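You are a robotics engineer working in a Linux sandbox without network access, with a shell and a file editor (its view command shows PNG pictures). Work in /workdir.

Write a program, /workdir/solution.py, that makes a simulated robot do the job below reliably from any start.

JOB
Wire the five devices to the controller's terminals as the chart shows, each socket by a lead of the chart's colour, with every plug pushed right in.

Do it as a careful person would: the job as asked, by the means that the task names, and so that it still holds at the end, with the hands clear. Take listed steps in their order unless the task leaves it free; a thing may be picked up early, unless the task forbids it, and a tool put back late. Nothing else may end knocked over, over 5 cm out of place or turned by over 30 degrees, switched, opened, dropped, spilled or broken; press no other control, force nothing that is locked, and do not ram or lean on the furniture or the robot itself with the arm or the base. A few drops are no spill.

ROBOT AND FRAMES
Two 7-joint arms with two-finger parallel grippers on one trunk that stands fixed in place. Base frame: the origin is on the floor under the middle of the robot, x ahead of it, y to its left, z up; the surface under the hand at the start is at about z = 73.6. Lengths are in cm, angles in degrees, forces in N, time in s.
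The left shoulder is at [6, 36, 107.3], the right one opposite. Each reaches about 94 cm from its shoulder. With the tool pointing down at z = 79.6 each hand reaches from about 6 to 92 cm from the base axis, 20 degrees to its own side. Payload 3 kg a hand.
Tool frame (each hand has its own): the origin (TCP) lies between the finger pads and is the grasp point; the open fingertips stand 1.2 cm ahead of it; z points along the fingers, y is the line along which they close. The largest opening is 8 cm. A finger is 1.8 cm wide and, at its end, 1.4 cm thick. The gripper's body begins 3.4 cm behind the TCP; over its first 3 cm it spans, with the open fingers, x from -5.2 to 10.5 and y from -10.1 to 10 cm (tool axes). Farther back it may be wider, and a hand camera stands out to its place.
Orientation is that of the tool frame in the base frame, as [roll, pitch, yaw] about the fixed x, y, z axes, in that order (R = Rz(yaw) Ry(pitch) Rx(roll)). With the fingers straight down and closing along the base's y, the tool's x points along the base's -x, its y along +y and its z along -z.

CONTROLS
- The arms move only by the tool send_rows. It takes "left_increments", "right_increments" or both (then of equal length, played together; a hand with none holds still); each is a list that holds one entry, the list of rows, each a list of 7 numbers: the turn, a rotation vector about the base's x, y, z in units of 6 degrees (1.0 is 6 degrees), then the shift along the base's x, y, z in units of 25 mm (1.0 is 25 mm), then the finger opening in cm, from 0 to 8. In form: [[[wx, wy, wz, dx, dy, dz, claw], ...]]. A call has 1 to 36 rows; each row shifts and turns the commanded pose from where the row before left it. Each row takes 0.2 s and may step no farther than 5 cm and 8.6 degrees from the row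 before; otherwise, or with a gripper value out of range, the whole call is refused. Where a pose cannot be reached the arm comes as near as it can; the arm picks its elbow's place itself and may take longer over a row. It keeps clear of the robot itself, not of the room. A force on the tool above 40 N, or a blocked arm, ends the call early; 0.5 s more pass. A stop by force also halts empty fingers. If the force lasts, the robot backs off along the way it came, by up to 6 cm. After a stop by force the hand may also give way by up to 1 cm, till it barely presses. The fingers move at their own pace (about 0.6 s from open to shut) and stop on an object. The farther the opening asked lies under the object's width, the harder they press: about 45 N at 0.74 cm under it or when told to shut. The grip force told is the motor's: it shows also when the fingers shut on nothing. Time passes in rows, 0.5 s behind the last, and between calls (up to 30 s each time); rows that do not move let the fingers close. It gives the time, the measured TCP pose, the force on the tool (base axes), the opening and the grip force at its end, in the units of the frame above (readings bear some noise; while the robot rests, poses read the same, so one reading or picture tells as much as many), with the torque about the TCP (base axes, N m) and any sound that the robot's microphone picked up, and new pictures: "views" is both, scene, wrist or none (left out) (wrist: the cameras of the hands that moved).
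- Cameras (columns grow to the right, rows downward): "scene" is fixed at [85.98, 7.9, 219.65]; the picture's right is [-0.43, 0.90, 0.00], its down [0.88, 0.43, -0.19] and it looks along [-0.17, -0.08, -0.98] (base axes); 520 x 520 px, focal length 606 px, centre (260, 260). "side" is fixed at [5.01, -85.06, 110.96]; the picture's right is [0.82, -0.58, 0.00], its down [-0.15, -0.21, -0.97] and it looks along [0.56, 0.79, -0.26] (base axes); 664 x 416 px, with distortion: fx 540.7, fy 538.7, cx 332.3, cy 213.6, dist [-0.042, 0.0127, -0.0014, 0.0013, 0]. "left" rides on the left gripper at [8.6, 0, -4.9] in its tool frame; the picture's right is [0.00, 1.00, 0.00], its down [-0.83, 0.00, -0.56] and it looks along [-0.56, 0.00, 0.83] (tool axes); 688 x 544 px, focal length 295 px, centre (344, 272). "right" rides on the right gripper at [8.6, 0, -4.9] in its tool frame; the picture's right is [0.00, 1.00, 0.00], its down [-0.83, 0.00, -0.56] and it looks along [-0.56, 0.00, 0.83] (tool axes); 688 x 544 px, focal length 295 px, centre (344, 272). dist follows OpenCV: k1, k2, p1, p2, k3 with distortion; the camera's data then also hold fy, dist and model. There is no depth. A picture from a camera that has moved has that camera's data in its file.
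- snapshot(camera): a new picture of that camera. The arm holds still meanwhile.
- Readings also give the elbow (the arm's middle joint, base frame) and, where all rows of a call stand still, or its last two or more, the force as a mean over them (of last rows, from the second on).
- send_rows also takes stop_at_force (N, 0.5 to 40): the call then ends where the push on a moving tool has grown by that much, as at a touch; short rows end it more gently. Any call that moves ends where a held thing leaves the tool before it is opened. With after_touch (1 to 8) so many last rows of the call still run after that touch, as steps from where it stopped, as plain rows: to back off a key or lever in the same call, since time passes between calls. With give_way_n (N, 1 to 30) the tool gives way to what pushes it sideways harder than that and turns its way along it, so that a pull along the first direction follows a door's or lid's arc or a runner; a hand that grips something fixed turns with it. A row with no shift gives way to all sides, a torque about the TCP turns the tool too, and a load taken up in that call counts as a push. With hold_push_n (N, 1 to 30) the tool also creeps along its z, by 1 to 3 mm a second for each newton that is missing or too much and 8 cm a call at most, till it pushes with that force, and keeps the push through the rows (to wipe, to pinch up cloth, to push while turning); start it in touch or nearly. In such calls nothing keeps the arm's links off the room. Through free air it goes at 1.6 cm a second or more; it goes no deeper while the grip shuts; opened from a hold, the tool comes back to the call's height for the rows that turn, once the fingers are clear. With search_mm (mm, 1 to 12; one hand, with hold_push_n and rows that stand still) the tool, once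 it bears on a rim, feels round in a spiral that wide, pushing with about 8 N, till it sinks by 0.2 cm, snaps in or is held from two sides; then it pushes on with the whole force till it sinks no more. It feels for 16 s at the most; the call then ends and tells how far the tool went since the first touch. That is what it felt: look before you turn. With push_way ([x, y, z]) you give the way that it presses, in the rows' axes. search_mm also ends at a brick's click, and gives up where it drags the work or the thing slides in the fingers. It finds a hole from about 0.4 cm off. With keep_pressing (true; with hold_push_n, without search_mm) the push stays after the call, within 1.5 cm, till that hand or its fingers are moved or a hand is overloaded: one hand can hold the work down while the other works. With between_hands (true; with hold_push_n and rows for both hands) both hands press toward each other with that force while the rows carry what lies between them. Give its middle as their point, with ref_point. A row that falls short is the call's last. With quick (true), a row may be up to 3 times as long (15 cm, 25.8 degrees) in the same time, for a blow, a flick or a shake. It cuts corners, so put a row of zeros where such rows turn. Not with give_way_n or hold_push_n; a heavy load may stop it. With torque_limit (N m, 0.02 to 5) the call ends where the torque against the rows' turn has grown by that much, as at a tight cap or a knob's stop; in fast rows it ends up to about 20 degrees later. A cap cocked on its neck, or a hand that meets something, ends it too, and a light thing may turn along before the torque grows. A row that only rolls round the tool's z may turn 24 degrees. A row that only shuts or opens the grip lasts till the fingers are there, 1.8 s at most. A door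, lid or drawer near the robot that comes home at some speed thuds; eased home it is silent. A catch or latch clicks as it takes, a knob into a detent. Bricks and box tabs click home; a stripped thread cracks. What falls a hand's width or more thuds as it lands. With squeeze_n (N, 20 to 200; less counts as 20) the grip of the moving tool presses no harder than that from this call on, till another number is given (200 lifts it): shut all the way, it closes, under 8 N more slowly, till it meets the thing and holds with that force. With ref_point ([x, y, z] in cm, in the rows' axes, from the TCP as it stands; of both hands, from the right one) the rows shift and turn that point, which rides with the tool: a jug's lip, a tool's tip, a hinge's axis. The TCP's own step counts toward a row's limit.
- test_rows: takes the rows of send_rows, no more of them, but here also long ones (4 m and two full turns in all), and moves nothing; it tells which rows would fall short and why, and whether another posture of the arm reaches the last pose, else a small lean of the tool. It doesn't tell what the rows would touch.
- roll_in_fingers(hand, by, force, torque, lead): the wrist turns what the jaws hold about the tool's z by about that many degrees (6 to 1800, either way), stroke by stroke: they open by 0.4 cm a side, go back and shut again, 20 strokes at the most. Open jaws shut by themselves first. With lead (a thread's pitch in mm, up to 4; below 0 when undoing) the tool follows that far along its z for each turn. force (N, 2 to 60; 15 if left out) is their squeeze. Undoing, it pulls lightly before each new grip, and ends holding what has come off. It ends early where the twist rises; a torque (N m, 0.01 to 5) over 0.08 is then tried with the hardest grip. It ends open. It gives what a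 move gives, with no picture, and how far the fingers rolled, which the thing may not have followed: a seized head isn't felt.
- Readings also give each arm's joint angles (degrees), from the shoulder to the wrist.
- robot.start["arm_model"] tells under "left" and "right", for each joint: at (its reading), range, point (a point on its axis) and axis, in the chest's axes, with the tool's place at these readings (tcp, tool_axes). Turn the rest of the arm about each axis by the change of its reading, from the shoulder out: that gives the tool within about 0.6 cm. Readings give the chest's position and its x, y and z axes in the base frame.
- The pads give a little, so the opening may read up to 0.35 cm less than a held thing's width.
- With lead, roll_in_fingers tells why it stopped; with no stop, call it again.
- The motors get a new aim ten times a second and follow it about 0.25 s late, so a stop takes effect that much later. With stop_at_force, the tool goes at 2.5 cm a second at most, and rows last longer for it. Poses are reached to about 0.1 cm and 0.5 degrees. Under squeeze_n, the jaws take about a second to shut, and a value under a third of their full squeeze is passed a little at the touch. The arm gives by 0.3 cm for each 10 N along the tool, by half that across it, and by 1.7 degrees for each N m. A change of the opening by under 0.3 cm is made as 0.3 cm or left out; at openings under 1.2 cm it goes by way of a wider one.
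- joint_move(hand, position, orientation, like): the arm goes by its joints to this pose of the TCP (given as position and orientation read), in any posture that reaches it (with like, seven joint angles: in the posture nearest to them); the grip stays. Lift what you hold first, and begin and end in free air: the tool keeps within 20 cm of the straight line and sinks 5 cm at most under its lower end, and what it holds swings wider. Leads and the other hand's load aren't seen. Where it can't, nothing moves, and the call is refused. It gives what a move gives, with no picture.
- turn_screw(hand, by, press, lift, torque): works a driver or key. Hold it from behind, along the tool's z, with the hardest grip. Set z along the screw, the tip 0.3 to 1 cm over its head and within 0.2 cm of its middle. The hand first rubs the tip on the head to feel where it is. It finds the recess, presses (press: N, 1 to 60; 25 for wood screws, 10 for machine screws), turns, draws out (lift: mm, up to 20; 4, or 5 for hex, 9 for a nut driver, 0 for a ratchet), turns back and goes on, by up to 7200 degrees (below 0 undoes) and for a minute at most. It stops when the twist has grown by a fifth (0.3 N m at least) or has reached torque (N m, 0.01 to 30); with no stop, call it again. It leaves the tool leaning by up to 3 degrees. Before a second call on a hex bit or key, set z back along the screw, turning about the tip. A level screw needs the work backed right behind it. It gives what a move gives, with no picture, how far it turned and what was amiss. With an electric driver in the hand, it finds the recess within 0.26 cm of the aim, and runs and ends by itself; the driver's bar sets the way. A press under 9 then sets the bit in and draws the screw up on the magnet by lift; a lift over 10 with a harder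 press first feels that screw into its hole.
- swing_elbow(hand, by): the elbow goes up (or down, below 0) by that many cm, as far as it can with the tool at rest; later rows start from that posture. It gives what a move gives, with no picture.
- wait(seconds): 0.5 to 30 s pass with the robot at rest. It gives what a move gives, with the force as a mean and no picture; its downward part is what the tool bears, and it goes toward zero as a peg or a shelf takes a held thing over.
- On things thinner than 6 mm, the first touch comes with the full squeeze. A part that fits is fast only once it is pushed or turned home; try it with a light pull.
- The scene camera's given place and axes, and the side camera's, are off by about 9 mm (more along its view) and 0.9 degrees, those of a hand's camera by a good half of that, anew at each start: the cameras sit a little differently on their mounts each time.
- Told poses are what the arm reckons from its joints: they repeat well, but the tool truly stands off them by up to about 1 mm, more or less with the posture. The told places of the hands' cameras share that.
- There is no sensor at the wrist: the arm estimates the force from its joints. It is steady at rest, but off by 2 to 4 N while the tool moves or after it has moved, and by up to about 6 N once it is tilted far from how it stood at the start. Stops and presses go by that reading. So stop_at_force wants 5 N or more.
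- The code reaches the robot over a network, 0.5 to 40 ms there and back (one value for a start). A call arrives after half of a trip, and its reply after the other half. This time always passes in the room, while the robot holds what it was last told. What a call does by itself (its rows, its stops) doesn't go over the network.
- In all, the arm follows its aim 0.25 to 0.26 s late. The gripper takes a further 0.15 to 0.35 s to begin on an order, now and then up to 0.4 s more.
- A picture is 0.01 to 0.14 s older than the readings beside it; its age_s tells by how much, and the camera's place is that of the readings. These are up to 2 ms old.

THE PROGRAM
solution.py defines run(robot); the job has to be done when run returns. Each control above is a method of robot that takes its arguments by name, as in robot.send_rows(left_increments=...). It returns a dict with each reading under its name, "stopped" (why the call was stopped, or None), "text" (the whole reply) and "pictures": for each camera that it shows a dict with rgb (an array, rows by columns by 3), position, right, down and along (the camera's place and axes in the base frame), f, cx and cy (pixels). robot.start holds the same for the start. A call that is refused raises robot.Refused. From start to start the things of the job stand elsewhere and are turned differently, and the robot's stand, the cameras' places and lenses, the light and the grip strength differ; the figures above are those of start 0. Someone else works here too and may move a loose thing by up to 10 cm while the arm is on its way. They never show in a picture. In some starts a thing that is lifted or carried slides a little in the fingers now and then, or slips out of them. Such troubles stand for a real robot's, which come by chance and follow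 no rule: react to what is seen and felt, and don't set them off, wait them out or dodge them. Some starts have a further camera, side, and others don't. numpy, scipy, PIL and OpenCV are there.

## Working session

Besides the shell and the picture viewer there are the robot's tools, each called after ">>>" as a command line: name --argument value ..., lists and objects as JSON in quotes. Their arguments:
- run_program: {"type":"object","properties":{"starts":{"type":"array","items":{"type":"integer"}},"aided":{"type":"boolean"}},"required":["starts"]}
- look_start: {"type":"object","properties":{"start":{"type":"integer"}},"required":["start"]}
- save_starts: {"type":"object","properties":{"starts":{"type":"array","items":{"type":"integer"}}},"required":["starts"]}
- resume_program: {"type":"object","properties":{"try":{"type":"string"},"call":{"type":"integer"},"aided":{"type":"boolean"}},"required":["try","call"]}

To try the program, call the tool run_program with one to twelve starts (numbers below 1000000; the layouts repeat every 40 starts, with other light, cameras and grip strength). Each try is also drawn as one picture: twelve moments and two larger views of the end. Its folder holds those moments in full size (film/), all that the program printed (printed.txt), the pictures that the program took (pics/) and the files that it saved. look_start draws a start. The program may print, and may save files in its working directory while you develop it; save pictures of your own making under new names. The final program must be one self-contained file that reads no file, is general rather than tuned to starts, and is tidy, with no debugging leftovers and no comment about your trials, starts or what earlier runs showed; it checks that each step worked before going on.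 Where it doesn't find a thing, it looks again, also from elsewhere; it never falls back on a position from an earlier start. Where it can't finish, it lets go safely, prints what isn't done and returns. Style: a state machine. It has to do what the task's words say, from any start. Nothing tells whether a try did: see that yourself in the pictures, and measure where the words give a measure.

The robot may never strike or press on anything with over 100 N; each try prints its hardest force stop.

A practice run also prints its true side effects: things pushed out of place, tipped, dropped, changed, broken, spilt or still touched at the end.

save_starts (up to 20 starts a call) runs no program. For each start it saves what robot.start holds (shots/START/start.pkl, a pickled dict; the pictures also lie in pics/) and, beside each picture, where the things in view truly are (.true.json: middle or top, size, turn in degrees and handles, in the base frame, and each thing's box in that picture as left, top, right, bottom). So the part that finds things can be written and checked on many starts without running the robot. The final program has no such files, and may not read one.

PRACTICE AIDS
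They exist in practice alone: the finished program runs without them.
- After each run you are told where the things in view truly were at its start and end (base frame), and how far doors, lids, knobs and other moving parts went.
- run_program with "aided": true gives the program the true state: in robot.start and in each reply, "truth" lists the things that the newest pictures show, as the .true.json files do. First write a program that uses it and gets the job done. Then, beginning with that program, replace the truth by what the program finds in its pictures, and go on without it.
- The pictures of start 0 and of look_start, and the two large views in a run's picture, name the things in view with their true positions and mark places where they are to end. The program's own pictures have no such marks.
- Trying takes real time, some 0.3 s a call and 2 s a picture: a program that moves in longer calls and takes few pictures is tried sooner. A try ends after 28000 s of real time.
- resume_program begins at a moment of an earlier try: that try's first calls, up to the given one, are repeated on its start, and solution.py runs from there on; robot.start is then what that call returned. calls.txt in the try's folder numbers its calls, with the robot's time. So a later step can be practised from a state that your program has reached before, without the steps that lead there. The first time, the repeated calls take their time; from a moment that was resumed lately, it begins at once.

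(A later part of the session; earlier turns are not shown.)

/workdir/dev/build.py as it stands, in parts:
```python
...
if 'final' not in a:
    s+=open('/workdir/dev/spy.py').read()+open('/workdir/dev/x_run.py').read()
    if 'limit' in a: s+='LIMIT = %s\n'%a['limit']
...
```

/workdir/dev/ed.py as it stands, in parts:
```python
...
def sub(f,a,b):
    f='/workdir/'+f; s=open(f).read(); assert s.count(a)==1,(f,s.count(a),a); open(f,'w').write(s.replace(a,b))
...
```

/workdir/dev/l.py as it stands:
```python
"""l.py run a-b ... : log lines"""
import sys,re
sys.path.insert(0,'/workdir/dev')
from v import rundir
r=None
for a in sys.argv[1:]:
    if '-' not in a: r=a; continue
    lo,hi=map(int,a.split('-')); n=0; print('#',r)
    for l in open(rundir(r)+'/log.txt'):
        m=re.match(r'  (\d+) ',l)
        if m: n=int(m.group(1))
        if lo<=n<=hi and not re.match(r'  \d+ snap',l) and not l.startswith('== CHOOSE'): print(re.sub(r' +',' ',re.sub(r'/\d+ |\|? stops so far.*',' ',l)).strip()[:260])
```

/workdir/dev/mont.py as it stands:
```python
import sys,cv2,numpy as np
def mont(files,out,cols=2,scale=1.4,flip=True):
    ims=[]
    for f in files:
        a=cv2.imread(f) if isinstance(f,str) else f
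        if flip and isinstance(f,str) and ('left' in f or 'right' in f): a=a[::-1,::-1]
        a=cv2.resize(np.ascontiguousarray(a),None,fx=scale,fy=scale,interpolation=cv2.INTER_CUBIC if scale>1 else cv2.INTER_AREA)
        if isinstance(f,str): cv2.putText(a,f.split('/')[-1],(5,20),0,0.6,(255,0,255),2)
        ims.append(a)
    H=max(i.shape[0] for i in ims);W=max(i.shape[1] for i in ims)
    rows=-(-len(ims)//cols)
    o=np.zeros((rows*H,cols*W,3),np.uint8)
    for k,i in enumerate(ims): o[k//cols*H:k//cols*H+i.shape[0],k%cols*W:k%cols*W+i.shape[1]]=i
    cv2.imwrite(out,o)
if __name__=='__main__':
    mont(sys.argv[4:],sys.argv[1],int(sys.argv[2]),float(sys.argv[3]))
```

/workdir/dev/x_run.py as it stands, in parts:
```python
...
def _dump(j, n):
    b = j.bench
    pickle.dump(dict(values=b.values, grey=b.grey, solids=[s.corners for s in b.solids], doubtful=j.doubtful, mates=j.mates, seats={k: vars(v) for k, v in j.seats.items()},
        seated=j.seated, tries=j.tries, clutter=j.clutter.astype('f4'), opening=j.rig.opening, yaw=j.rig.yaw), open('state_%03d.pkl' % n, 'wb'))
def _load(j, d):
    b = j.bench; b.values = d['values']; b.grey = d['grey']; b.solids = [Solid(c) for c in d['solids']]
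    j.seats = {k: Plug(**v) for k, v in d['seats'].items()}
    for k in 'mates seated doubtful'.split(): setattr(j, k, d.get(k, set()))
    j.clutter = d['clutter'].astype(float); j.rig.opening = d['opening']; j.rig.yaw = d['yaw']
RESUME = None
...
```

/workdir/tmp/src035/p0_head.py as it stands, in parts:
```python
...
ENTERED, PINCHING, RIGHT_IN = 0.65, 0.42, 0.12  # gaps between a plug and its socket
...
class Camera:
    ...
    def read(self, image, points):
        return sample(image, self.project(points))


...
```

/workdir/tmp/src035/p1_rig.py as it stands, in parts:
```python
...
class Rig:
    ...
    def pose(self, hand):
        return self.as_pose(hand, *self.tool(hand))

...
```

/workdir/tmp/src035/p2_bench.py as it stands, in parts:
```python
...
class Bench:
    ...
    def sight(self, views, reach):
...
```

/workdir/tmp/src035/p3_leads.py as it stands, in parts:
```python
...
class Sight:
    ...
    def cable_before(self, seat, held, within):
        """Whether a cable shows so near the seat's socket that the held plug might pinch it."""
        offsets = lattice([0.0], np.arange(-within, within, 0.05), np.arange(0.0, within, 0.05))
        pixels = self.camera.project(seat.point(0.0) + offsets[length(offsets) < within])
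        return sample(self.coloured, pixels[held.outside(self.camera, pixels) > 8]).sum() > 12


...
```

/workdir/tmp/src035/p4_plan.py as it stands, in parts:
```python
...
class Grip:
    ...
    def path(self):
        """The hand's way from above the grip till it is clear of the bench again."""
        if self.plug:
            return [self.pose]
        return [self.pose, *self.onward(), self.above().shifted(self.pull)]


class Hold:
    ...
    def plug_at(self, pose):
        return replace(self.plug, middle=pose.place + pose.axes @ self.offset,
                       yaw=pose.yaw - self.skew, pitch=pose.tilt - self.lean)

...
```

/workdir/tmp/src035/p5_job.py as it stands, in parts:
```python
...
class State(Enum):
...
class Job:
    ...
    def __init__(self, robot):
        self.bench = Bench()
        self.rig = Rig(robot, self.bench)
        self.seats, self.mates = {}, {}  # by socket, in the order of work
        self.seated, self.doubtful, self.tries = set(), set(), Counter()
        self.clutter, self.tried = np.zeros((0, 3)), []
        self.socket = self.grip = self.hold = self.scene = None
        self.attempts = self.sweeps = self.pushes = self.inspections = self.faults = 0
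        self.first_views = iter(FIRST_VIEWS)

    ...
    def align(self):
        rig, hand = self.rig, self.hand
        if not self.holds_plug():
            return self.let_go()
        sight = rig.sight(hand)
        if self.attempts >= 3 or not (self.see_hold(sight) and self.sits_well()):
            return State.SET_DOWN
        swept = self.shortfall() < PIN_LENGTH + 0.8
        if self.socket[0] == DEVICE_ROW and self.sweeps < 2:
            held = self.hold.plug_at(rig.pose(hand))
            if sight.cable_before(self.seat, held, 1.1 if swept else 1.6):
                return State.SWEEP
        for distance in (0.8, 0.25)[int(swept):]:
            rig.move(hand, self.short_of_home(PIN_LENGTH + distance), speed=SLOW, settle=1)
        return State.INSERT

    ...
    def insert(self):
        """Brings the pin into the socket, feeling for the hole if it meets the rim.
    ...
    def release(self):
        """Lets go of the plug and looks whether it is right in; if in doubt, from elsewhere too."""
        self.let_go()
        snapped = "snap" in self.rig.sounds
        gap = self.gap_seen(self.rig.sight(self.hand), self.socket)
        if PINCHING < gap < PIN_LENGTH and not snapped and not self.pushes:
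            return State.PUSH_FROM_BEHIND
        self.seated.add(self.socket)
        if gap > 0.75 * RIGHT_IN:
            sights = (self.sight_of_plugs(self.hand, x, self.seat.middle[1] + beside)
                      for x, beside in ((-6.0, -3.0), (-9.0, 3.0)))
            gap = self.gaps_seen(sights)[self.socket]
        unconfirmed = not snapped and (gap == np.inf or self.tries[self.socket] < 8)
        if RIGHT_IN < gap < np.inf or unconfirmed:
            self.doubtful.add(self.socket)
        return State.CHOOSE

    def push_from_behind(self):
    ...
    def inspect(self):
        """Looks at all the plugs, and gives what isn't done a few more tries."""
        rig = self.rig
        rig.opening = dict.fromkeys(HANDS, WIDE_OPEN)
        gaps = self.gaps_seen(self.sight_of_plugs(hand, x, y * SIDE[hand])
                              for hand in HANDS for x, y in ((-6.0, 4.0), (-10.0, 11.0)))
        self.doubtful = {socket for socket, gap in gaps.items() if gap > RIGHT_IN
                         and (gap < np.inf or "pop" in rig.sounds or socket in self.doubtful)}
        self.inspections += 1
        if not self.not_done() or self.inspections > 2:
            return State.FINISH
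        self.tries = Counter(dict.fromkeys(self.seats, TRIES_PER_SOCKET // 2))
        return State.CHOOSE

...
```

View /workdir/tmp/m.png

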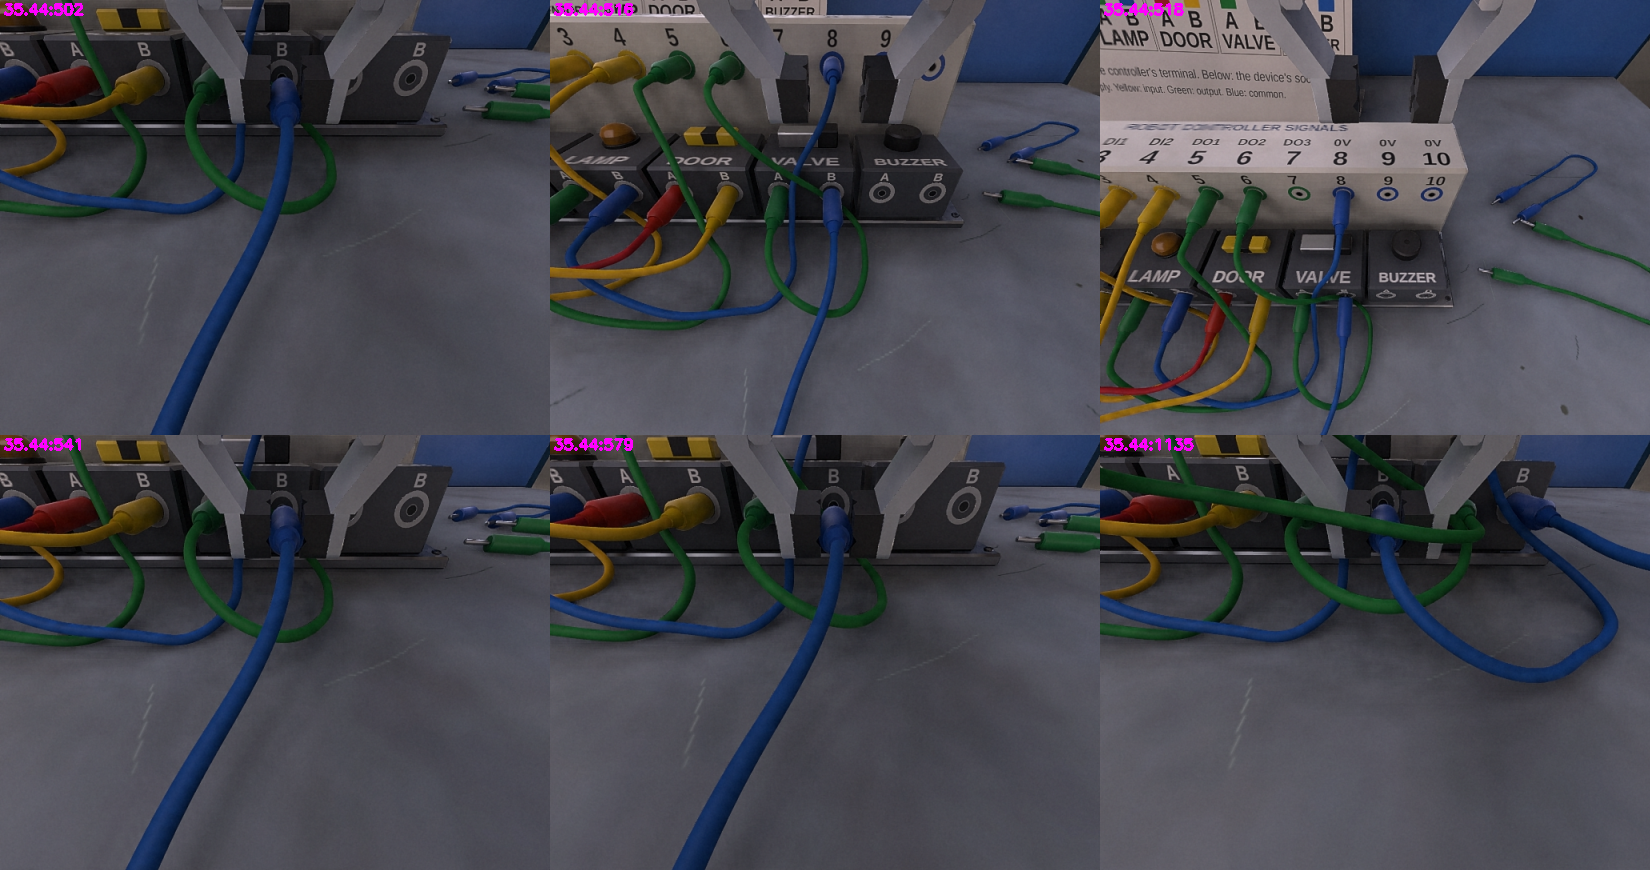

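```bash
cd /workdir && python3 - <<'E'
import sys; sys.path.insert(0,'dev')
from ed import *
P5='src/p5_job.py'
sub(P5,'''        self.seated, self.doubtful, self.tries = set(), set(), Counter()
''','''        self.seated, self.doubtful = set(), set()
        self.tries, self.setbacks = Counter(), Counter()
''')
sub(P5,'''            held = self.hold.plug_at(rig.pose(hand))
            if sight.cable_before(self.seat, held, 1.1 if swept else 1.6):
                return State.SWEEP
''','''            held = self.hold.plug_at(rig.pose(hand))
            suspected = self.sweeps < self.setbacks[self.socket]  # the fingers may hide a cable
            if suspected or sight.cable_before(self.seat, held, 1.1 if swept else 1.6):
                return State.SWEEP
''')
sub(P5,'''        if RIGHT_IN < gap < np.inf or unconfirmed:
            self.doubtful.add(self.socket)
''','''        if RIGHT_IN < gap < np.inf or unconfirmed:
            self.doubtful.add(self.socket)
            self.setbacks[self.socket] += 1
''')
sub(P5,'''        self.inspections += 1
''','''        self.setbacks.update(self.doubtful)
        self.inspections += 1
''')
s=open('dev/x_run.py').read()
s=s.replace("    j.clutter = d['clutter'].astype(float);","    j.setbacks = d.get('setbacks', Counter(j.doubtful)); j.clutter = d['clutter'].astype(float);").replace("doubtful=j.doubtful,","doubtful=j.doubtful, setbacks=j.setbacks,")
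open('dev/x_run.py','w').write(s)
E
python3 dev/build.py resume=35.44:521:1 extra=tmp/e0.py; python3 dev/s.py -b 35 | cut -c1-170 | grep -v "D7/[0-9]* UNP"
```

```text
/workdir/runs/035_start44 480 1001.2
# 035_start40
  D1/1 CLE 85 FIN 87 TUGl18 90
  T2/1 FIN 134 GRAl0 137 CAR ALI 145 INS PRE * REL 161 163 165
  D4/1 CLE 293 FIN 295 297 GRAl23 300 CAR SET
  D4/2 CLE 315 FIN GRAr2 319 CAR ALI 328 SWE ALI 331 INS PRE * REL 346
  D5/1 CLE 376 FIN GRAr10 379 CAR ALI 388 SWE ALI 391 SET
  D5/2 CLE 398 FIN GRAr1 401 CAR ALI 410 SWE ALI 413 INS PRE * REL 426
  T9/1 FIN 667 GRAr0 670 CAR ALI 678 INS * srch PRE REL 688 690 692
  T9/1 INS 695 697 700 702 FIN
# 035_start41
  D0/1 CLE 26 TUGl8 29
  D1/1 CLE 96 FIN GRAr9 100 CAR ALI 109 INS PRE * REL 123 125 129
  D2/1 CLE 158 FIN 160 TUGl18 163
  T4/1 FIN 210 GRAl0 213 CAR ALI 221 INS PRE * REL 236 238 240
  D3/1 CLE 242 FIN 244 TUGl23 247
  D3/2 CLE 259 FIN 261 TUGl29 264
  D3/3 CLE 276 FIN 278 TUGl21 281
  T7/1 FIN 327 GRAr0 331 CAR ALI 339 INS PRE * REL 356 358 360
  D4/1 CLE 363 FIN 365 TUGl18 368
  D4/2 CLE 379 FIN 381 383 GRAl21 386 CAR SET
  T3/1 FIN 503 GRAr0 506 CAR ALI 514 INS srch PRE * REL 525 527 529
  D6/1 CLE 531 FIN 534 536 539 TUGr12 542
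  T5/1 FIN 582 GRAr0 585 CAR ALI 593 INS PRE * REL 605 607 609
  D7/1 CLE 611 FIN 614 616 619 GRAr17 622 CAR ALI 631 INS PRE * REL 647 649 653
  T8/1 FIN 655 GRAr0 658 CAR ALI 666 INS PRE * REL 680 682 684
  T6/1 FIN 719 GRAr0 722 CAR ALI 730 INS PRE * REL 742 744 748
  T9/1 FIN 783 GRAr0 786 CAR ALI 794 INS PRE * REL 811 813 815
  T9/1 INS 818 820 823 825 FIN
# 035_start44
  D0/1 CLE 26 FIN TUGl14 29
  D1/1 CLE 98 FIN GRAr7 102 CAR ALI 111 SWE ALI 114 INS PRE * REL 128
  D6/1 CLE 400 FIN 405 TUGl15 408
  D7/1 CLE 482 FIN 485 487 490 GRAr16 493 CAR ALI 502 INS PRE * FORCE512 REL 516 518 522
  T9/1 INS 1113 1115 1118 1120
  D7/7 INS 1153 1155 1158 1160 FIN
# 035_start46
  D0/1 CLE 24 TUGl6 27
  D0/2 CLE 41 FIN TUGl10 44
  T7/1 FIN 270 GRAr0 274 CAR ALI 282 INS srch PRE * REL 296 298 300
  T1/1 FIN 341 GRAr0 345 CAR ALI 353 INS srch PRE * REL 368 370 372
  T3/1 FIN 403 GRAr0 406 CAR ALI 414 INS PRE * REL 430 432 434
  D6/1 CLE 436 FIN 439 TUGl15 442
  D7/1 CLE 516 FIN 521 523 526 TUGr13 529
  T8/1 FIN 573 GRAr0 576 CAR ALI 584 INS PRE * REL 601 603 605
  T9/1 FIN 705 GRAr0 708 CAR ALI 716 INS PRE * REL 730 732 734
  T9/1 INS 737 739 742 744 FIN
# 035_start48
  D0/1 CLE 26 TUGl6 29
  D0/2 CLE 40 FIN TUGl15 43
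  T0/1 FIN 87 GRAl0 90 CAR ALI 98 INS PRE * REL 112 114 116
  D2/1 CLE 180 FIN t4 GRAr10 188 CAR ALI 197 INS PRE * REL 213 215 219
  T4/1 FIN 224 GRAr0 228 CAR ALI 236 INS PRE * REL 251 253 255
  T7/1 FIN 290 GRAr0 294 CAR ALI 302 INS srch PRE * REL 316 318 320
  D4/1 CLE 325 FIN 327 GRAl13 330 CAR ALI 341 INS PRE * REL 355 357 361
  T1/1 FIN 363 GRAr0 367 CAR ALI 375 INS PRE * REL 389 391 393
  D5/1 CLE 395 FIN 397 399 402 404 GRAl11 407
  D5/2 CLE 415 FIN 417 419 422 424 GRAl11 427
  D5/3 CLE 435 FIN 437 439 442 444 TUGl14 447
  D5/4 CLE 460 FIN 462 464 467 GRAl12 470 CAR ALI 479 SWE ALI 482 INS srch PRE * REL 504 506 508
  T3/1 FIN 511 GRAr0 514 CAR ALI 522 INS PRE * REL 538 540 542
  D6/1 CLE 544 FIN 547 GRAl15 550 CAR ALI 560 SWE ALI 563 SWE ALI 567 INS PRE * REL 580 NOTE 584 NOTE 588
  T5/1 FIN 593 GRAr0 596 CAR ALI 604 INS PRE * REL 619 621 623
  T8/1 FIN 653 GRAr1 656 CAR ALI 664 INS PRE * REL 680 682 684
  T6/1 FIN 717 GRAr0 720 CAR ALI 728 INS PRE * REL 742 744 748
  D9/1 CLE 750 FIN 752 754 GRAr21 757 CAR ALI 766 INS PRE * REL 783 785 787
  T9/1 FIN 789 GRAr0 792 CAR ALI 800 INS PRE * REL 813 815 817
  T9/1 INS 820 822 825 827 FIN
# 035_start50
  D0/1 CLE 24 FIN TUGl14 27
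  D0/2 CLE 39 FIN TUGl19 42
  D0/3 CLE 55 FIN 57 TUGl23 60
  D1/1 CLE 129 FIN GRAr8 133 CAR ALI 142 SWE ALI 145 INS PRE * REL 160
  T2/1 FIN 163 GRAr0 167 CAR ALI 175 INS PRE * REL 188 190 192
  T4/1 FIN 223 GRAr0 227 CAR ALI 235 INS PRE * REL 250 252 254
  D3/1 CLE 257 FIN 259 TUGl20 262
  T7/1 FIN 304 GRAr0 308 CAR ALI 316 INS PRE * REL 330 332 334
  D4/1 CLE 337 FIN 339 341 TUGl21 344
  D4/2 CLE 356 FIN 358 TUGl18 361
  T1/1 FIN 404 GRAr0 408 CAR ALI 416 INS PRE * REL 430 432 434
  D5/1 CLE 436 FIN 438 440 443 TUGl13 446
  T3/1 FIN 495 GRAr0 498 CAR ALI 506 INS PRE * REL 518 520 522
  T5/1 FIN 552 GRAr0 555 CAR ALI 563 INS PRE * REL 578 580 582
  D7/1 CLE 584 FIN 587 589 592 GRAr13 595 CAR ALI 604 INS PRE * REL 620 622 624
  T8/1 FIN 626 GRAr0 629 CAR ALI 637 INS PRE * REL 652 654 656
  T6/1 FIN 691 GRAr0 694 CAR ALI 702 INS PRE * REL 715 717 719
  T9/1 INS 780 782 785 789 FIN
# 035_start52
  T7/1 FIN 226 GRAr0 230 CAR ALI 238 INS PRE * REL 255 257 259
  D5/1 CLE 324 FIN TUGr12 327
  T5/1 FIN 431 GRAr0 434 CAR ALI 442 INS PRE * REL 455 457 459
  T8/1 FIN 499 GRAr0 502 CAR ALI 510 INS PRE * REL 522 524 526
  T9/1 FIN 626 GRAr0 629 CAR ALI 637 INS PRE * REL 652 654 658
  T9/1 INS 661 663 666 668 FIN
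# 035_start56
  D0/1 CLE 26 FIN TUGl15 29
  D1/1 CLE 102 FIN 104 TUGl11 107
  D1/2 CLE 119 FIN 121 GRAl9 124 CAR ALI 133 SWE ALI 136 SWE ALI 140 INS srch PRE * REL 154
  T4/1 FIN 218 GRAl0 221 CAR ALI 229 INS PRE * REL 245 247 249
  T7/1 FIN 286 GRAr0 290 CAR ALI 298 INS PRE * REL 312 314 316
  D5/1 CLE 384 FIN TUGr16 387
  D5/2 CLE 398 FIN GRAr12 401 CAR ALI 410 SWE ALI 413 INS PRE * REL 426
  D6/1 CLE 459 FIN 462 TUGl15 465
  T5/1 FIN 507 GRAl0 511 CAR ALI 519 INS PRE * REL 535 537 539
  D7/1 CLE 542 FIN 545 547 550 GRAr17 553 CAR ALI 563 SWE ALI 566 SWE ALI 570 INS PRE * REL 583
  D8/1 CLE 615 FIN 617 TUGr16 620
  T9/1 FIN 716 GRAr0 719 CAR ALI 728 INS srch PRE * REL 742 744 746
  T9/1 INS 749 751 754 756 FIN
# 035_start57
  D0/1 CLE 26 FIN GRAl13 29 CAR THUD36 ALI 39 INS PRE * REL 54
  D1/1 CLE 84 FIN GRAr8 88 CAR ALI 97 SWE ALI 100 INS srch PRE * REL 112
  D3/1 CLE 205 FIN 207 GRAl18 210 CAR ALI 220 INS PRE * REL 240 242 246
  T8/1 FIN 500 GRAr0 503 CAR ALI 511 INS PRE * REL 525 527 529
  T9/1 FIN 628 GRAr0 631 CAR ALI 640 INS PRE * REL 654 656 658
  T9/1 INS 661 663 666 668 FIN
# 035_start60
  D0/1 CLE 26 TUGl8 29
  D1/1 CLE 102 FIN 104 TUGl26 107
  D1/2 CLE 119 FIN 121 GRAl22 124 CAR ALI 134 INS PRE REL 155 157 161
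  D1/3 UNP 163 CAR ALI 179 INS PRE * REL 195
  D2/1 CLE 226 FIN GRAl11 229 CAR ALI 238 SWE ALI 241 INS PRE * REL 257 259 263
  T4/1 FIN 265 GRAl0 268 CAR ALI 276 INS PRE * REL 291 293 295
  T7/1 FIN 329 GRAl0 332 CAR ALI 340 INS PRE * REL 356 358 360
  D4/1 CLE 362 FIN 364 366 GRAl17 369 CAR ALI 379 INS PRE * REL 396 398 402
  D5/1 CLE 434 FIN TUGr12 437
  D5/2 CLE 448 FIN GRAl11 453 CAR ALI 463 SWE ALI 466 INS * srch PRE REL 475
  T5/1 FIN 544 GRAl0 548 CAR ALI 556 INS PRE * REL 571 573 575
  T8/1 FIN 606 GRAl1 610 CAR ALI 618 INS PRE * REL 633 635 637
  T6/1 FIN 670 GRAl1 674 CAR ALI 682 INS PRE * REL 695 697 699
  D9/1 CLE 702 FIN 704 706 TUGr21 709
  T9/1 FIN 753 GRAr1 756 CAR ALI 764 INS PRE * REL 779 781 783
  T9/1 INS 786 788 791 793 FIN
# 035_start61
  D4/1 CLE 265 FIN 267 269 TUGl22 272
  D6/1 CLE 410 FIN TUGr17 413
  D6/2 CLE 425 FIN TUGr21 428 GRAr6 431 CAR ALI 441 SET
  D8/1 CLE 570 FIN 572 574 TUGr20 577
  T9/1 INS 706 708 711 715 FIN
# 035_start63
  D0/1 CLE 24 FIN TUGl17 27
  D1/1 CLE 94 FIN 96 GRAl10 99 CAR ALI 108 SET
  D1/2 CLE 115 FIN GRAr4 119 CAR ALI 128 SWE ALI 131 INS srch PRE * REL 143
  D2/1 CLE 176 FIN TUGr11 180
  D2/2 CLE 193 FIN GRAr8 197 CAR ALI 206 INS PRE * REL 222 224 226
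  T4/1 FIN 229 GRAr0 233 CAR ALI 241 INS PRE * REL 256 258 260
  T7/1 FIN 294 GRAr0 298 CAR ALI 306 INS PRE * REL 318 320 322
  D4/1 CLE 325 FIN 327 329 TUGl27 332
  D4/2 CLE 344 FIN 346 TUGl23 349
  D4/3 CLE 362 FIN 364 TUGl23 367
  T1/1 FIN 410 GRAr0 414 CAR ALI 422 INS PRE * REL 436 438 440
  D5/1 CLE 442 FIN TUGr18 445
  T3/1 FIN 485 GRAr0 488 CAR ALI 496 INS PRE * REL 511 513 515
  D6/1 CLE 517 FIN 520 TUGl18 523
  D6/2 CLE 536 FIN 539 TUGl18 542
  T5/1 FIN 590 GRAr0 593 CAR ALI 601 INS PRE * REL 616 618 620
  D7/1 CLE 622 FIN 625 TUGl21 628
  D7/2 CLE 643 FIN 646 TUGl19 649
  T8/1 FIN 707 GRAr0 710 CAR ALI 719 INS PRE * REL 733 735 737
  T6/1 FIN 770 GRAr0 773 CAR ALI 781 INS srch PRE * REL 794 796 798
  T9/1 FIN 832 GRAr0 835 CAR ALI 843 INS PRE * REL 858 860 864
  T9/1 INS 867 869 872 874 FIN
```

```bash
cd /workdir && grep -n setbacks src/p5_job.py dev/x_run.py | cut -c1-150; ls runs | tail -3; ls runs/035_start44/state_5*; python3 dev/build.py resume=35.44:522:1 extra=tmp/e0.py; grep -n "enough" dev/x_run.py | cut -c1-220
```

```text
src/p5_job.py:44:        self.tries, self.setbacks = Counter(), Counter()
src/p5_job.py:498:            suspected = self.sweeps < self.setbacks[self.socket]  # the fingers may hide a cable
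src/p5_job.py:607:            self.setbacks[self.socket] += 1
src/p5_job.py:667:        self.setbacks.update(self.doubtful)
dev/x_run.py:20:    pickle.dump(dict(values=b.values, grey=b.grey, solids=[s.corners for s in b.solids], doubtful=j.doubtful, setbacks=j.setbacks, mat
dev/x_run.py:26:    j.setbacks = d.get('setbacks', Counter(j.doubtful)); j.clutter = d['clutter'].astype(float); j.rig.opening = d['opening']; j.rig.y
035_start60
035_start61
035_start63
runs/035_start44/state_522.pkl
runs/035_start44/state_560.pkl
/workdir/runs/035_start44 522 1086.8
34:        d = pickle.loads(zlib.decompress(base64.b64decode(R[1]))); _load(j, d); state = State.CHOOSE; spy.n = R[0]; enough = len(j.seated) + R[2]
45:                if LIMIT is not None and chosen > LIMIT or RESUME and len(j.seated - j.doubtful) >= enough: state = State.FINISH
```

>>> resume_program --try "035_start44" --call 522

```text
start 44: the program ran to its end; ended at 1223 s after 65 calls; force stops 1, the hardest at 40 N; side effects: none; picture: runs/036_start44/film.png
truly, at the start (base frame, cm): red patch lead middle [56.6, 9.3, 75.4]; red plug middle [49.4, 3.0, 75.4], turned 135.0 degrees; red plug middle [51.9, 0.7, 75.4], turned 135.0 degrees; red patch lead middle [71.5, 24.0, 75.0]; red plug middle [67.4, 14.6, 75.4], turned -3.0 degrees; red plug middle [76.4, 14.6, 75.4], turned -147.0 degrees; yellow patch lead middle [42.4, 21.1, 75.0]; yellow plug middle [44.5, 11.5, 75.4], turned 171.0 degrees; yellow plug middle [47.6, 12.8, 75.4], turned -171.0 degrees; yellow patch lead middle [48.0, -24.8, 75.4]; yellow plug middle [43.0, -16.6, 75.4], turned -155.0 degrees; yellow plug middle [46.1, -15.1, 75.4], turned -154.0 degrees; green patch lead middle [58.0, 20.6, 75.0];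 green plug middle [54.7, 11.9, 75.4], turned 156.0 degrees; green plug middle [57.9, 10.5, 75.4], turned 115.0 degrees; green patch lead middle [46.3, -30.3, 75.0]
truly, at the end (base frame, cm): red patch lead middle [54.4, 6.9, 78.3]; red plug middle [64.8, 7.8, 84.5], turned -95.0 degrees; red plug middle [58.6, 8.1, 77.9], turned -94.0 degrees; red patch lead middle [53.8, 1.5, 80.6]; red plug middle [64.6, 4.2, 84.5], turned -97.0 degrees; red plug middle [57.9, -6.0, 77.9], turned 68.0 degrees; yellow patch lead middle [53.1, -3.5, 81.6]; yellow plug middle [64.2, -2.8, 84.5], turned -100.0 degrees; yellow plug middle [57.7, -9.6, 77.9], turned -93.0 degrees; yellow patch lead middle [56.1, -0.4, 78.0]; yellow plug middle [58.4, 4.6, 77.9], turned -88.0 degrees; yellow plug middle [64.4, 0.7, 84.5], turned 89.0 degrees; green patch lead middle [54.4, -12.6, 80.1]; green plug middle [63.8, -9.9, 84.5], turned -97.0 degrees; green plug middle [57.5, -13.1, 77.9], turned -34.0 degrees; green patch lead middle [54.5, -5.8, 78.2]
tries {} sounds {'snap', 'pop'} clock 1222.6 gaps {}
```

```bash
cd /workdir && python3 dev/s.py 36.44; python3 dev/l.py 35.60 133-162 | cut -c1-120; python3 dev/l.py 35.48 406-414 | cut -c1-140;  python3 dev/l.py 35.48 579-588 | cut -c1-220; python3 dev/v.py 35.48 2 1 404 407
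```

```text
# 036_start44
  D7/1 UNP 524 POP532 CAR ALI 541 SWE ALI 544 INS PRE * REL 558
  T8/1 FIN 560 GRAr0 563 CAR ALI 571 INS srch PRE * REL 587 FIN
# 35.60
133 274.2 l[-4.48 12.79 3.74] y0 t-0.2 F[ 1 0 -2] w1.15
== ALIGN D1 try 2 off [0.44 0. 0.4 ] lean -0.2 skew 0.0
FIT yellow [-4.87 12.81 3.35] y0.0 p-1.4 d [0.05 0.02 0.01] dy0.0 dp-1.4 [0.85 0.03] c252
FIT yellow [-4.78 12.85 3.42] y0.0 p-15.1 d [0.15 0.05 0.08] dy0.0 dp-15.1 [0.99 0.02] c12
135 275.9 l[-3.73 12.72 3.6 ] y-0 t15.1 F[-1 -1 1] w1.15
136 277.0 l[-3.29 12.83 3.63] y-0 t15.1 F[-1 0 0] w1.15
== INSERT D1 try 2 off [0.29 0.03 0.32] lean 14.9 skew 0.0
137 279.0 l[-2.25 12.77 3.67] y0 t14.4 F[-9 -2 1] w1.15
138 281.1 l[-2.07 12.76 3.68] y0 t14.3 F[-11 0 1] w1.15
139 281.8 l[-2.07 12.76 3.69] y0 t14.3 F[-1 -1 -1] w1.15
== PRESS D1 try 2 short 0.69
140 284.0 l[-2.07 12.74 3.7 ] y1 t14.0 F[-10 0 1] w1.15
141 286.1 l[-1.97 12.75 3.71] y0 t14.0 F[-17 0 2] w1.15
142 288.2 l[-1.94 12.75 3.69] y0 t13.8 F[-22 0 3] w1.15
143 290.4 l[-1.84 12.75 3.67] y0 t13.7 F[-27 0 2] w1.15
144 292.3 l[-1.76 12.74 3.71] y0 t13.9 F[-28 1 -1] w1.15
145 294.3 l[-1.64 12.77 3.69] y0 t14.1 F[-27 -1 0] w1.15
146 296.2 l[-1.59 12.75 3.7 ] y0 t14.3 F[-28 0 1] w1.15
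147 298.1 l[-1.48 12.74 3.66] y0 t14.2 F[-27 0 0] w1.15
148 300.1 l[-1.4 12.75 3.69] y0 t14.2 F[-31 0 1] w1.15
149 302.0 l[-1.39 12.76 3.69] y0 t14.2 F[-31 0 1] w1.15
150 304.0 l[-1.39 12.75 3.68] y0 t14.4 F[-31 -1 0] w1.15
151 305.9 l[-1.39 12.75 3.68] y0 t14.4 F[-30 0 0] w1.15
152 306.7 l[-1.46 12.75 3.71] y0 t14.0 F[ 4 -1 0] w1.15
== RELEASE D1 try 2 short 0.07
153 308.1 l[-1.55 12.71 3.69] y0 t14.0 F[ 1 -1 0] w2.03
154 311.4 l[-3.25 12.66 10.53] y0 t14.1 F[ 1 0 -2] w2.03
GAP D1 0.29
156 313.7 l[ 2.59 9.81 20.18] y0 t0.2 F[ 0 1 -2] w2.03
GAP D1 0.24
158 315.8 l[-0.43 15.79 20. ] y0 t0.2 F[ 1 -1 -1] w2.03
159 319.3 l[-0.42 15.77 20. ] y0 t0.4 F[ 1 0 -1] w2.03 JOINT [-100 -26 96 135 36 47 -15] [ -3 3 0 138 0 40 11]
160 320.2 l[-0.41 15.78 19.99] y0 t0.4 F[ 1 0 -1] w2.03
GAP D1 0.21
== UNPLUG D1 try 3
162 322.5 l[-1.71 12.79 10.55] y-0 t-0.1 F[ 1 0 -1] w2.03
# 35.48
406 795.2 l[-21.93 16.24 8.3 ] y-101 t0.1 F[0 1 0] w2.78
FIT yellow [-22.09 16.09 0.36] y-100.3 p2.4 d [ 0.07 -0.1 -0.23] dy0.5 dp2.3 [1. 0.01 1. 0. ] c11
408 798.5 l[-22.05 16.39 3.64] y-101 t0.1 F[-1 1 0] w2.78
409 800.0 l[-21.98 16.37 2.37] y-101 t0.1 F[0 0 0] w2.78 STOP asked
410 800.7 l[-22.03 16.48 2.39] y-101 t0.1 F[0 0 0] w2.78
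411 801.6 l[-22.02 16.47 2.39] y-101 t0.1 F[0 0 0] w2.78
412 805.1 l[-22.05 16.46 9.42] y-101 t0.1 F[0 1 2] w2.78
== CLEAR D5 try 2
413 809.6 l[-10.12 56.01 26.07] y0 t-0.3 F[0 1 0] w2.78
414 813.4 r[-4.76 -8.79 22.25] y0 t-21.1 F[ 1 -2 1] w1.99
# 35.48
579 1186.8 l[-1.32 -5.27 10.92] y-0 t-0.5 F[1 1 0] w1.98
GAP D6 0.13
581 1189.1 l[-0.1 -5.97 20.08] y-0 t-0.2 F[0 1 0] w1.98
582 NOTE refused joint_move it found no way there; nothing moved
583 1190.0 l[-0.11 -5.96 20.08] y-0 t-0.2 F[0 1 0] w1.98
GAP D6 0.13
585 1192.4 l[-0.38 -2.29 20.08] y-0 t-0.1 F[ 1 0 -1] w1.98
586 NOTE refused joint_move it found no way there; nothing moved
587 1193.4 l[-0.38 -2.29 20.07] y-0 t-0.1 F[ 1 0 -1] w1.98
GAP D6 0.12
== FIND_END T5 try 1
```

View /workdir/tmp/m.png

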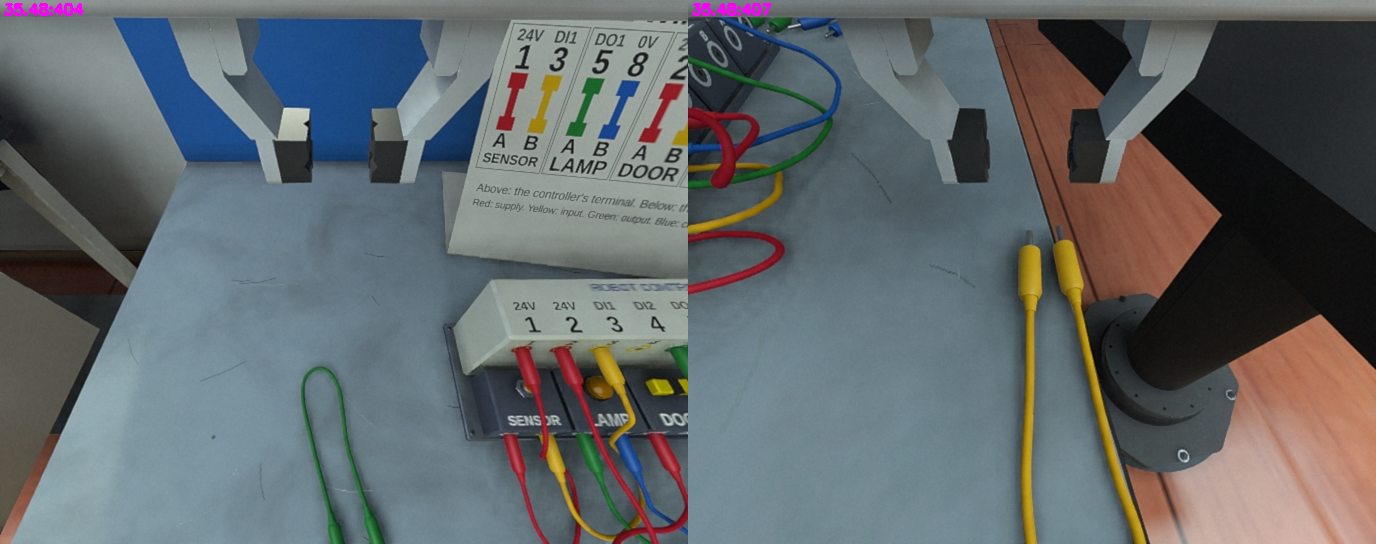

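```bash
cd /workdir && python3 dev/l.py 35.48 25-58 | cut -c1-130; python3 dev/v.py 35.48 3 0.8 26 40 56 399 447 467
```

```text
# 35.48
25 34.4 l[-4.69 8.9 22.27] y-0 t-20.8 F[1 0 0] w8.00
== TUG D0 try 1 left cost 6.44 [-0.59 26.53 1.23] y-90 t0 blue [5. 8.66 0. ]
28 40.7 l[ 5.67 26.57 17.39] y0 t-21.2 F[-1 1 1] w8.00
31 47.2 l[-0.61 26.49 8.1 ] y-90 t-0.0 F[2 1 1] w1.92
32 49.9 l[-0.57 26.58 3.47] y-90 t-0.0 F[ 0 0 -1] w1.92
33 51.2 l[-0.58 26.58 1.57] y-90 t0.0 F[0 1 1] w1.92
34 52.5 l[-0.61 26.58 1.23] y-90 t0.0 F[1 1 1] w1.92
35 53.8 l[-0.6 26.57 1.23] y-90 t0.0 F[1 1 1] w0.29
36 59.3 l[ 2.05 36.3 1.82] y-90 t-0.0 F[0 0 0] w0.29
37 60.6 l[ 2.04 36.32 1.77] y-90 t-0.0 F[ 0 0 -1] w1.99
38 64.0 l[ 2. 36.33 8.77] y-90 t-0.0 F[-1 0 0] w1.99
== CLEAR D0 try 2
39 68.5 l[-4.77 8.9 22.38] y-0 t-21.1 F[ 0 -1 0] w1.99
== FIND_LEAD D0 try 2
== TUG D0 try 2 left cost 15.93 [-11.41 13.54 1.23] y-75 t0 red [-5. 8.66 0. ]
42 75.4 l[-5.12 13.5 17.37] y-0 t-20.7 F[ 1 -1 0] w1.99
45 82.0 l[-11.44 13.66 8.24] y-75 t-0.1 F[0 0 0] w1.39
46 84.7 l[-11.41 13.58 3.45] y-75 t-0.1 F[-1 1 -1] w1.39
47 86.0 l[-11.48 13.55 1.56] y-75 t-0.1 F[-1 -1 0] w1.39
48 87.3 l[-11.45 13.58 1.21] y-75 t-0.2 F[0 0 1] w1.39
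49 88.0 l[-11.45 13.58 1.21] y-75 t-0.1 F[0 0 0] w1.39
50 89.3 l[-11.45 13.58 1.21] y-75 t-0.1 F[0 0 0] w0.28
51 95.1 l[-16.4 22.18 1.85] y-75 t-0.1 F[-1 0 0] w0.28
52 96.4 l[-16.4 22.18 1.85] y-75 t-0.1 F[-1 0 0] w1.97
53 99.7 l[-16.44 22.18 8.84] y-75 t-0.1 F[-1 0 0] w1.97
== CLEAR D0 try 3
54 103.6 l[-4.75 8.97 22.41] y-0 t-20.9 F[0 0 1] w1.97
55 105.3 l[-4.73 8.96 22.47] y0 t-21.0 F[-1 1 1] w1.97 JOINT [ 8 38 40 89 -12 78 41] [33 32 8 88 7 78 30]
56 106.2 l[-4.72 8.98 22.43] y0 t-21.0 F[-1 1 1] w1.97
== FIND_LEAD D0 try 3
58 111.2 l[-2.72 23.95 22.32] y0 t-20.7 F[1 0 0] w1.97
```

View /workdir/tmp/m.png

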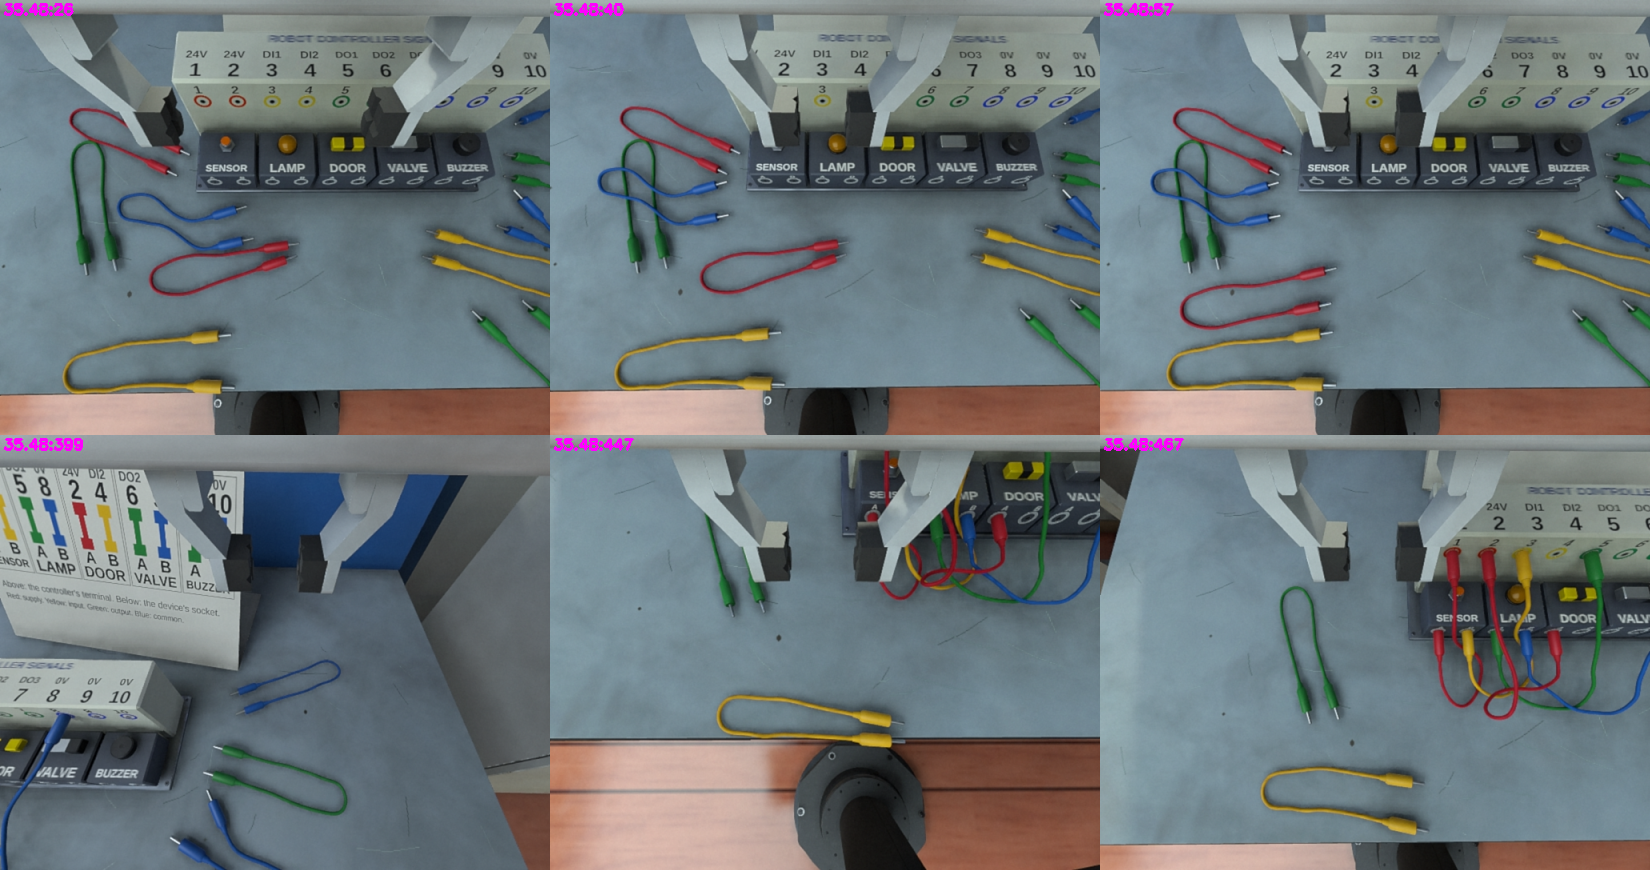

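```bash
cd /workdir && python3 dev/build.py final && rm -rf tmp/src037 && cp -r src tmp/src037 && awk 'length>100' solution.py; grep -n "open(\|pickle\|print(" solution.py; wc -l solution.py; ls runs/035_start48 | grep -v state_; ls runs/035_start48/film; tail -3 runs/035_start48/calls.txt
```

```text
747:    def footprint(self):
785:    return np.reshape([plug.footprint() for plug in plugs if plug], (-1, 3))
1328:    return distance_to(np.vstack([lead.plug.footprint(), lead.course[:third]]),
1329:                       np.vstack([lead.partner.footprint(), lead.course[-third:]])).min() < 0.5
2094:            print("Nothing is wired: the sockets or the chart could not be made out.")
2100:            print("Not plugged right in:", ", ".join(map(socket_name, self.not_done())))
2102:            print("All ten leads are plugged in as the chart shows.")
2109 solution.py
calls.txt
film
film.png
log.txt
pics
printed.txt
replies.pkl
solution.py
00_0s.png
01_52s.png
02_95s.png
03_162s.png
04_257s.png
05_399s.png
06_558s.png
07_776s.png
08_966s.png
09_1192s.png
10_1394s.png
11_1666s.png
824 1662.1 s send_rows
825 1662.1 s snapshot
826 1666.5 s send_rows
```

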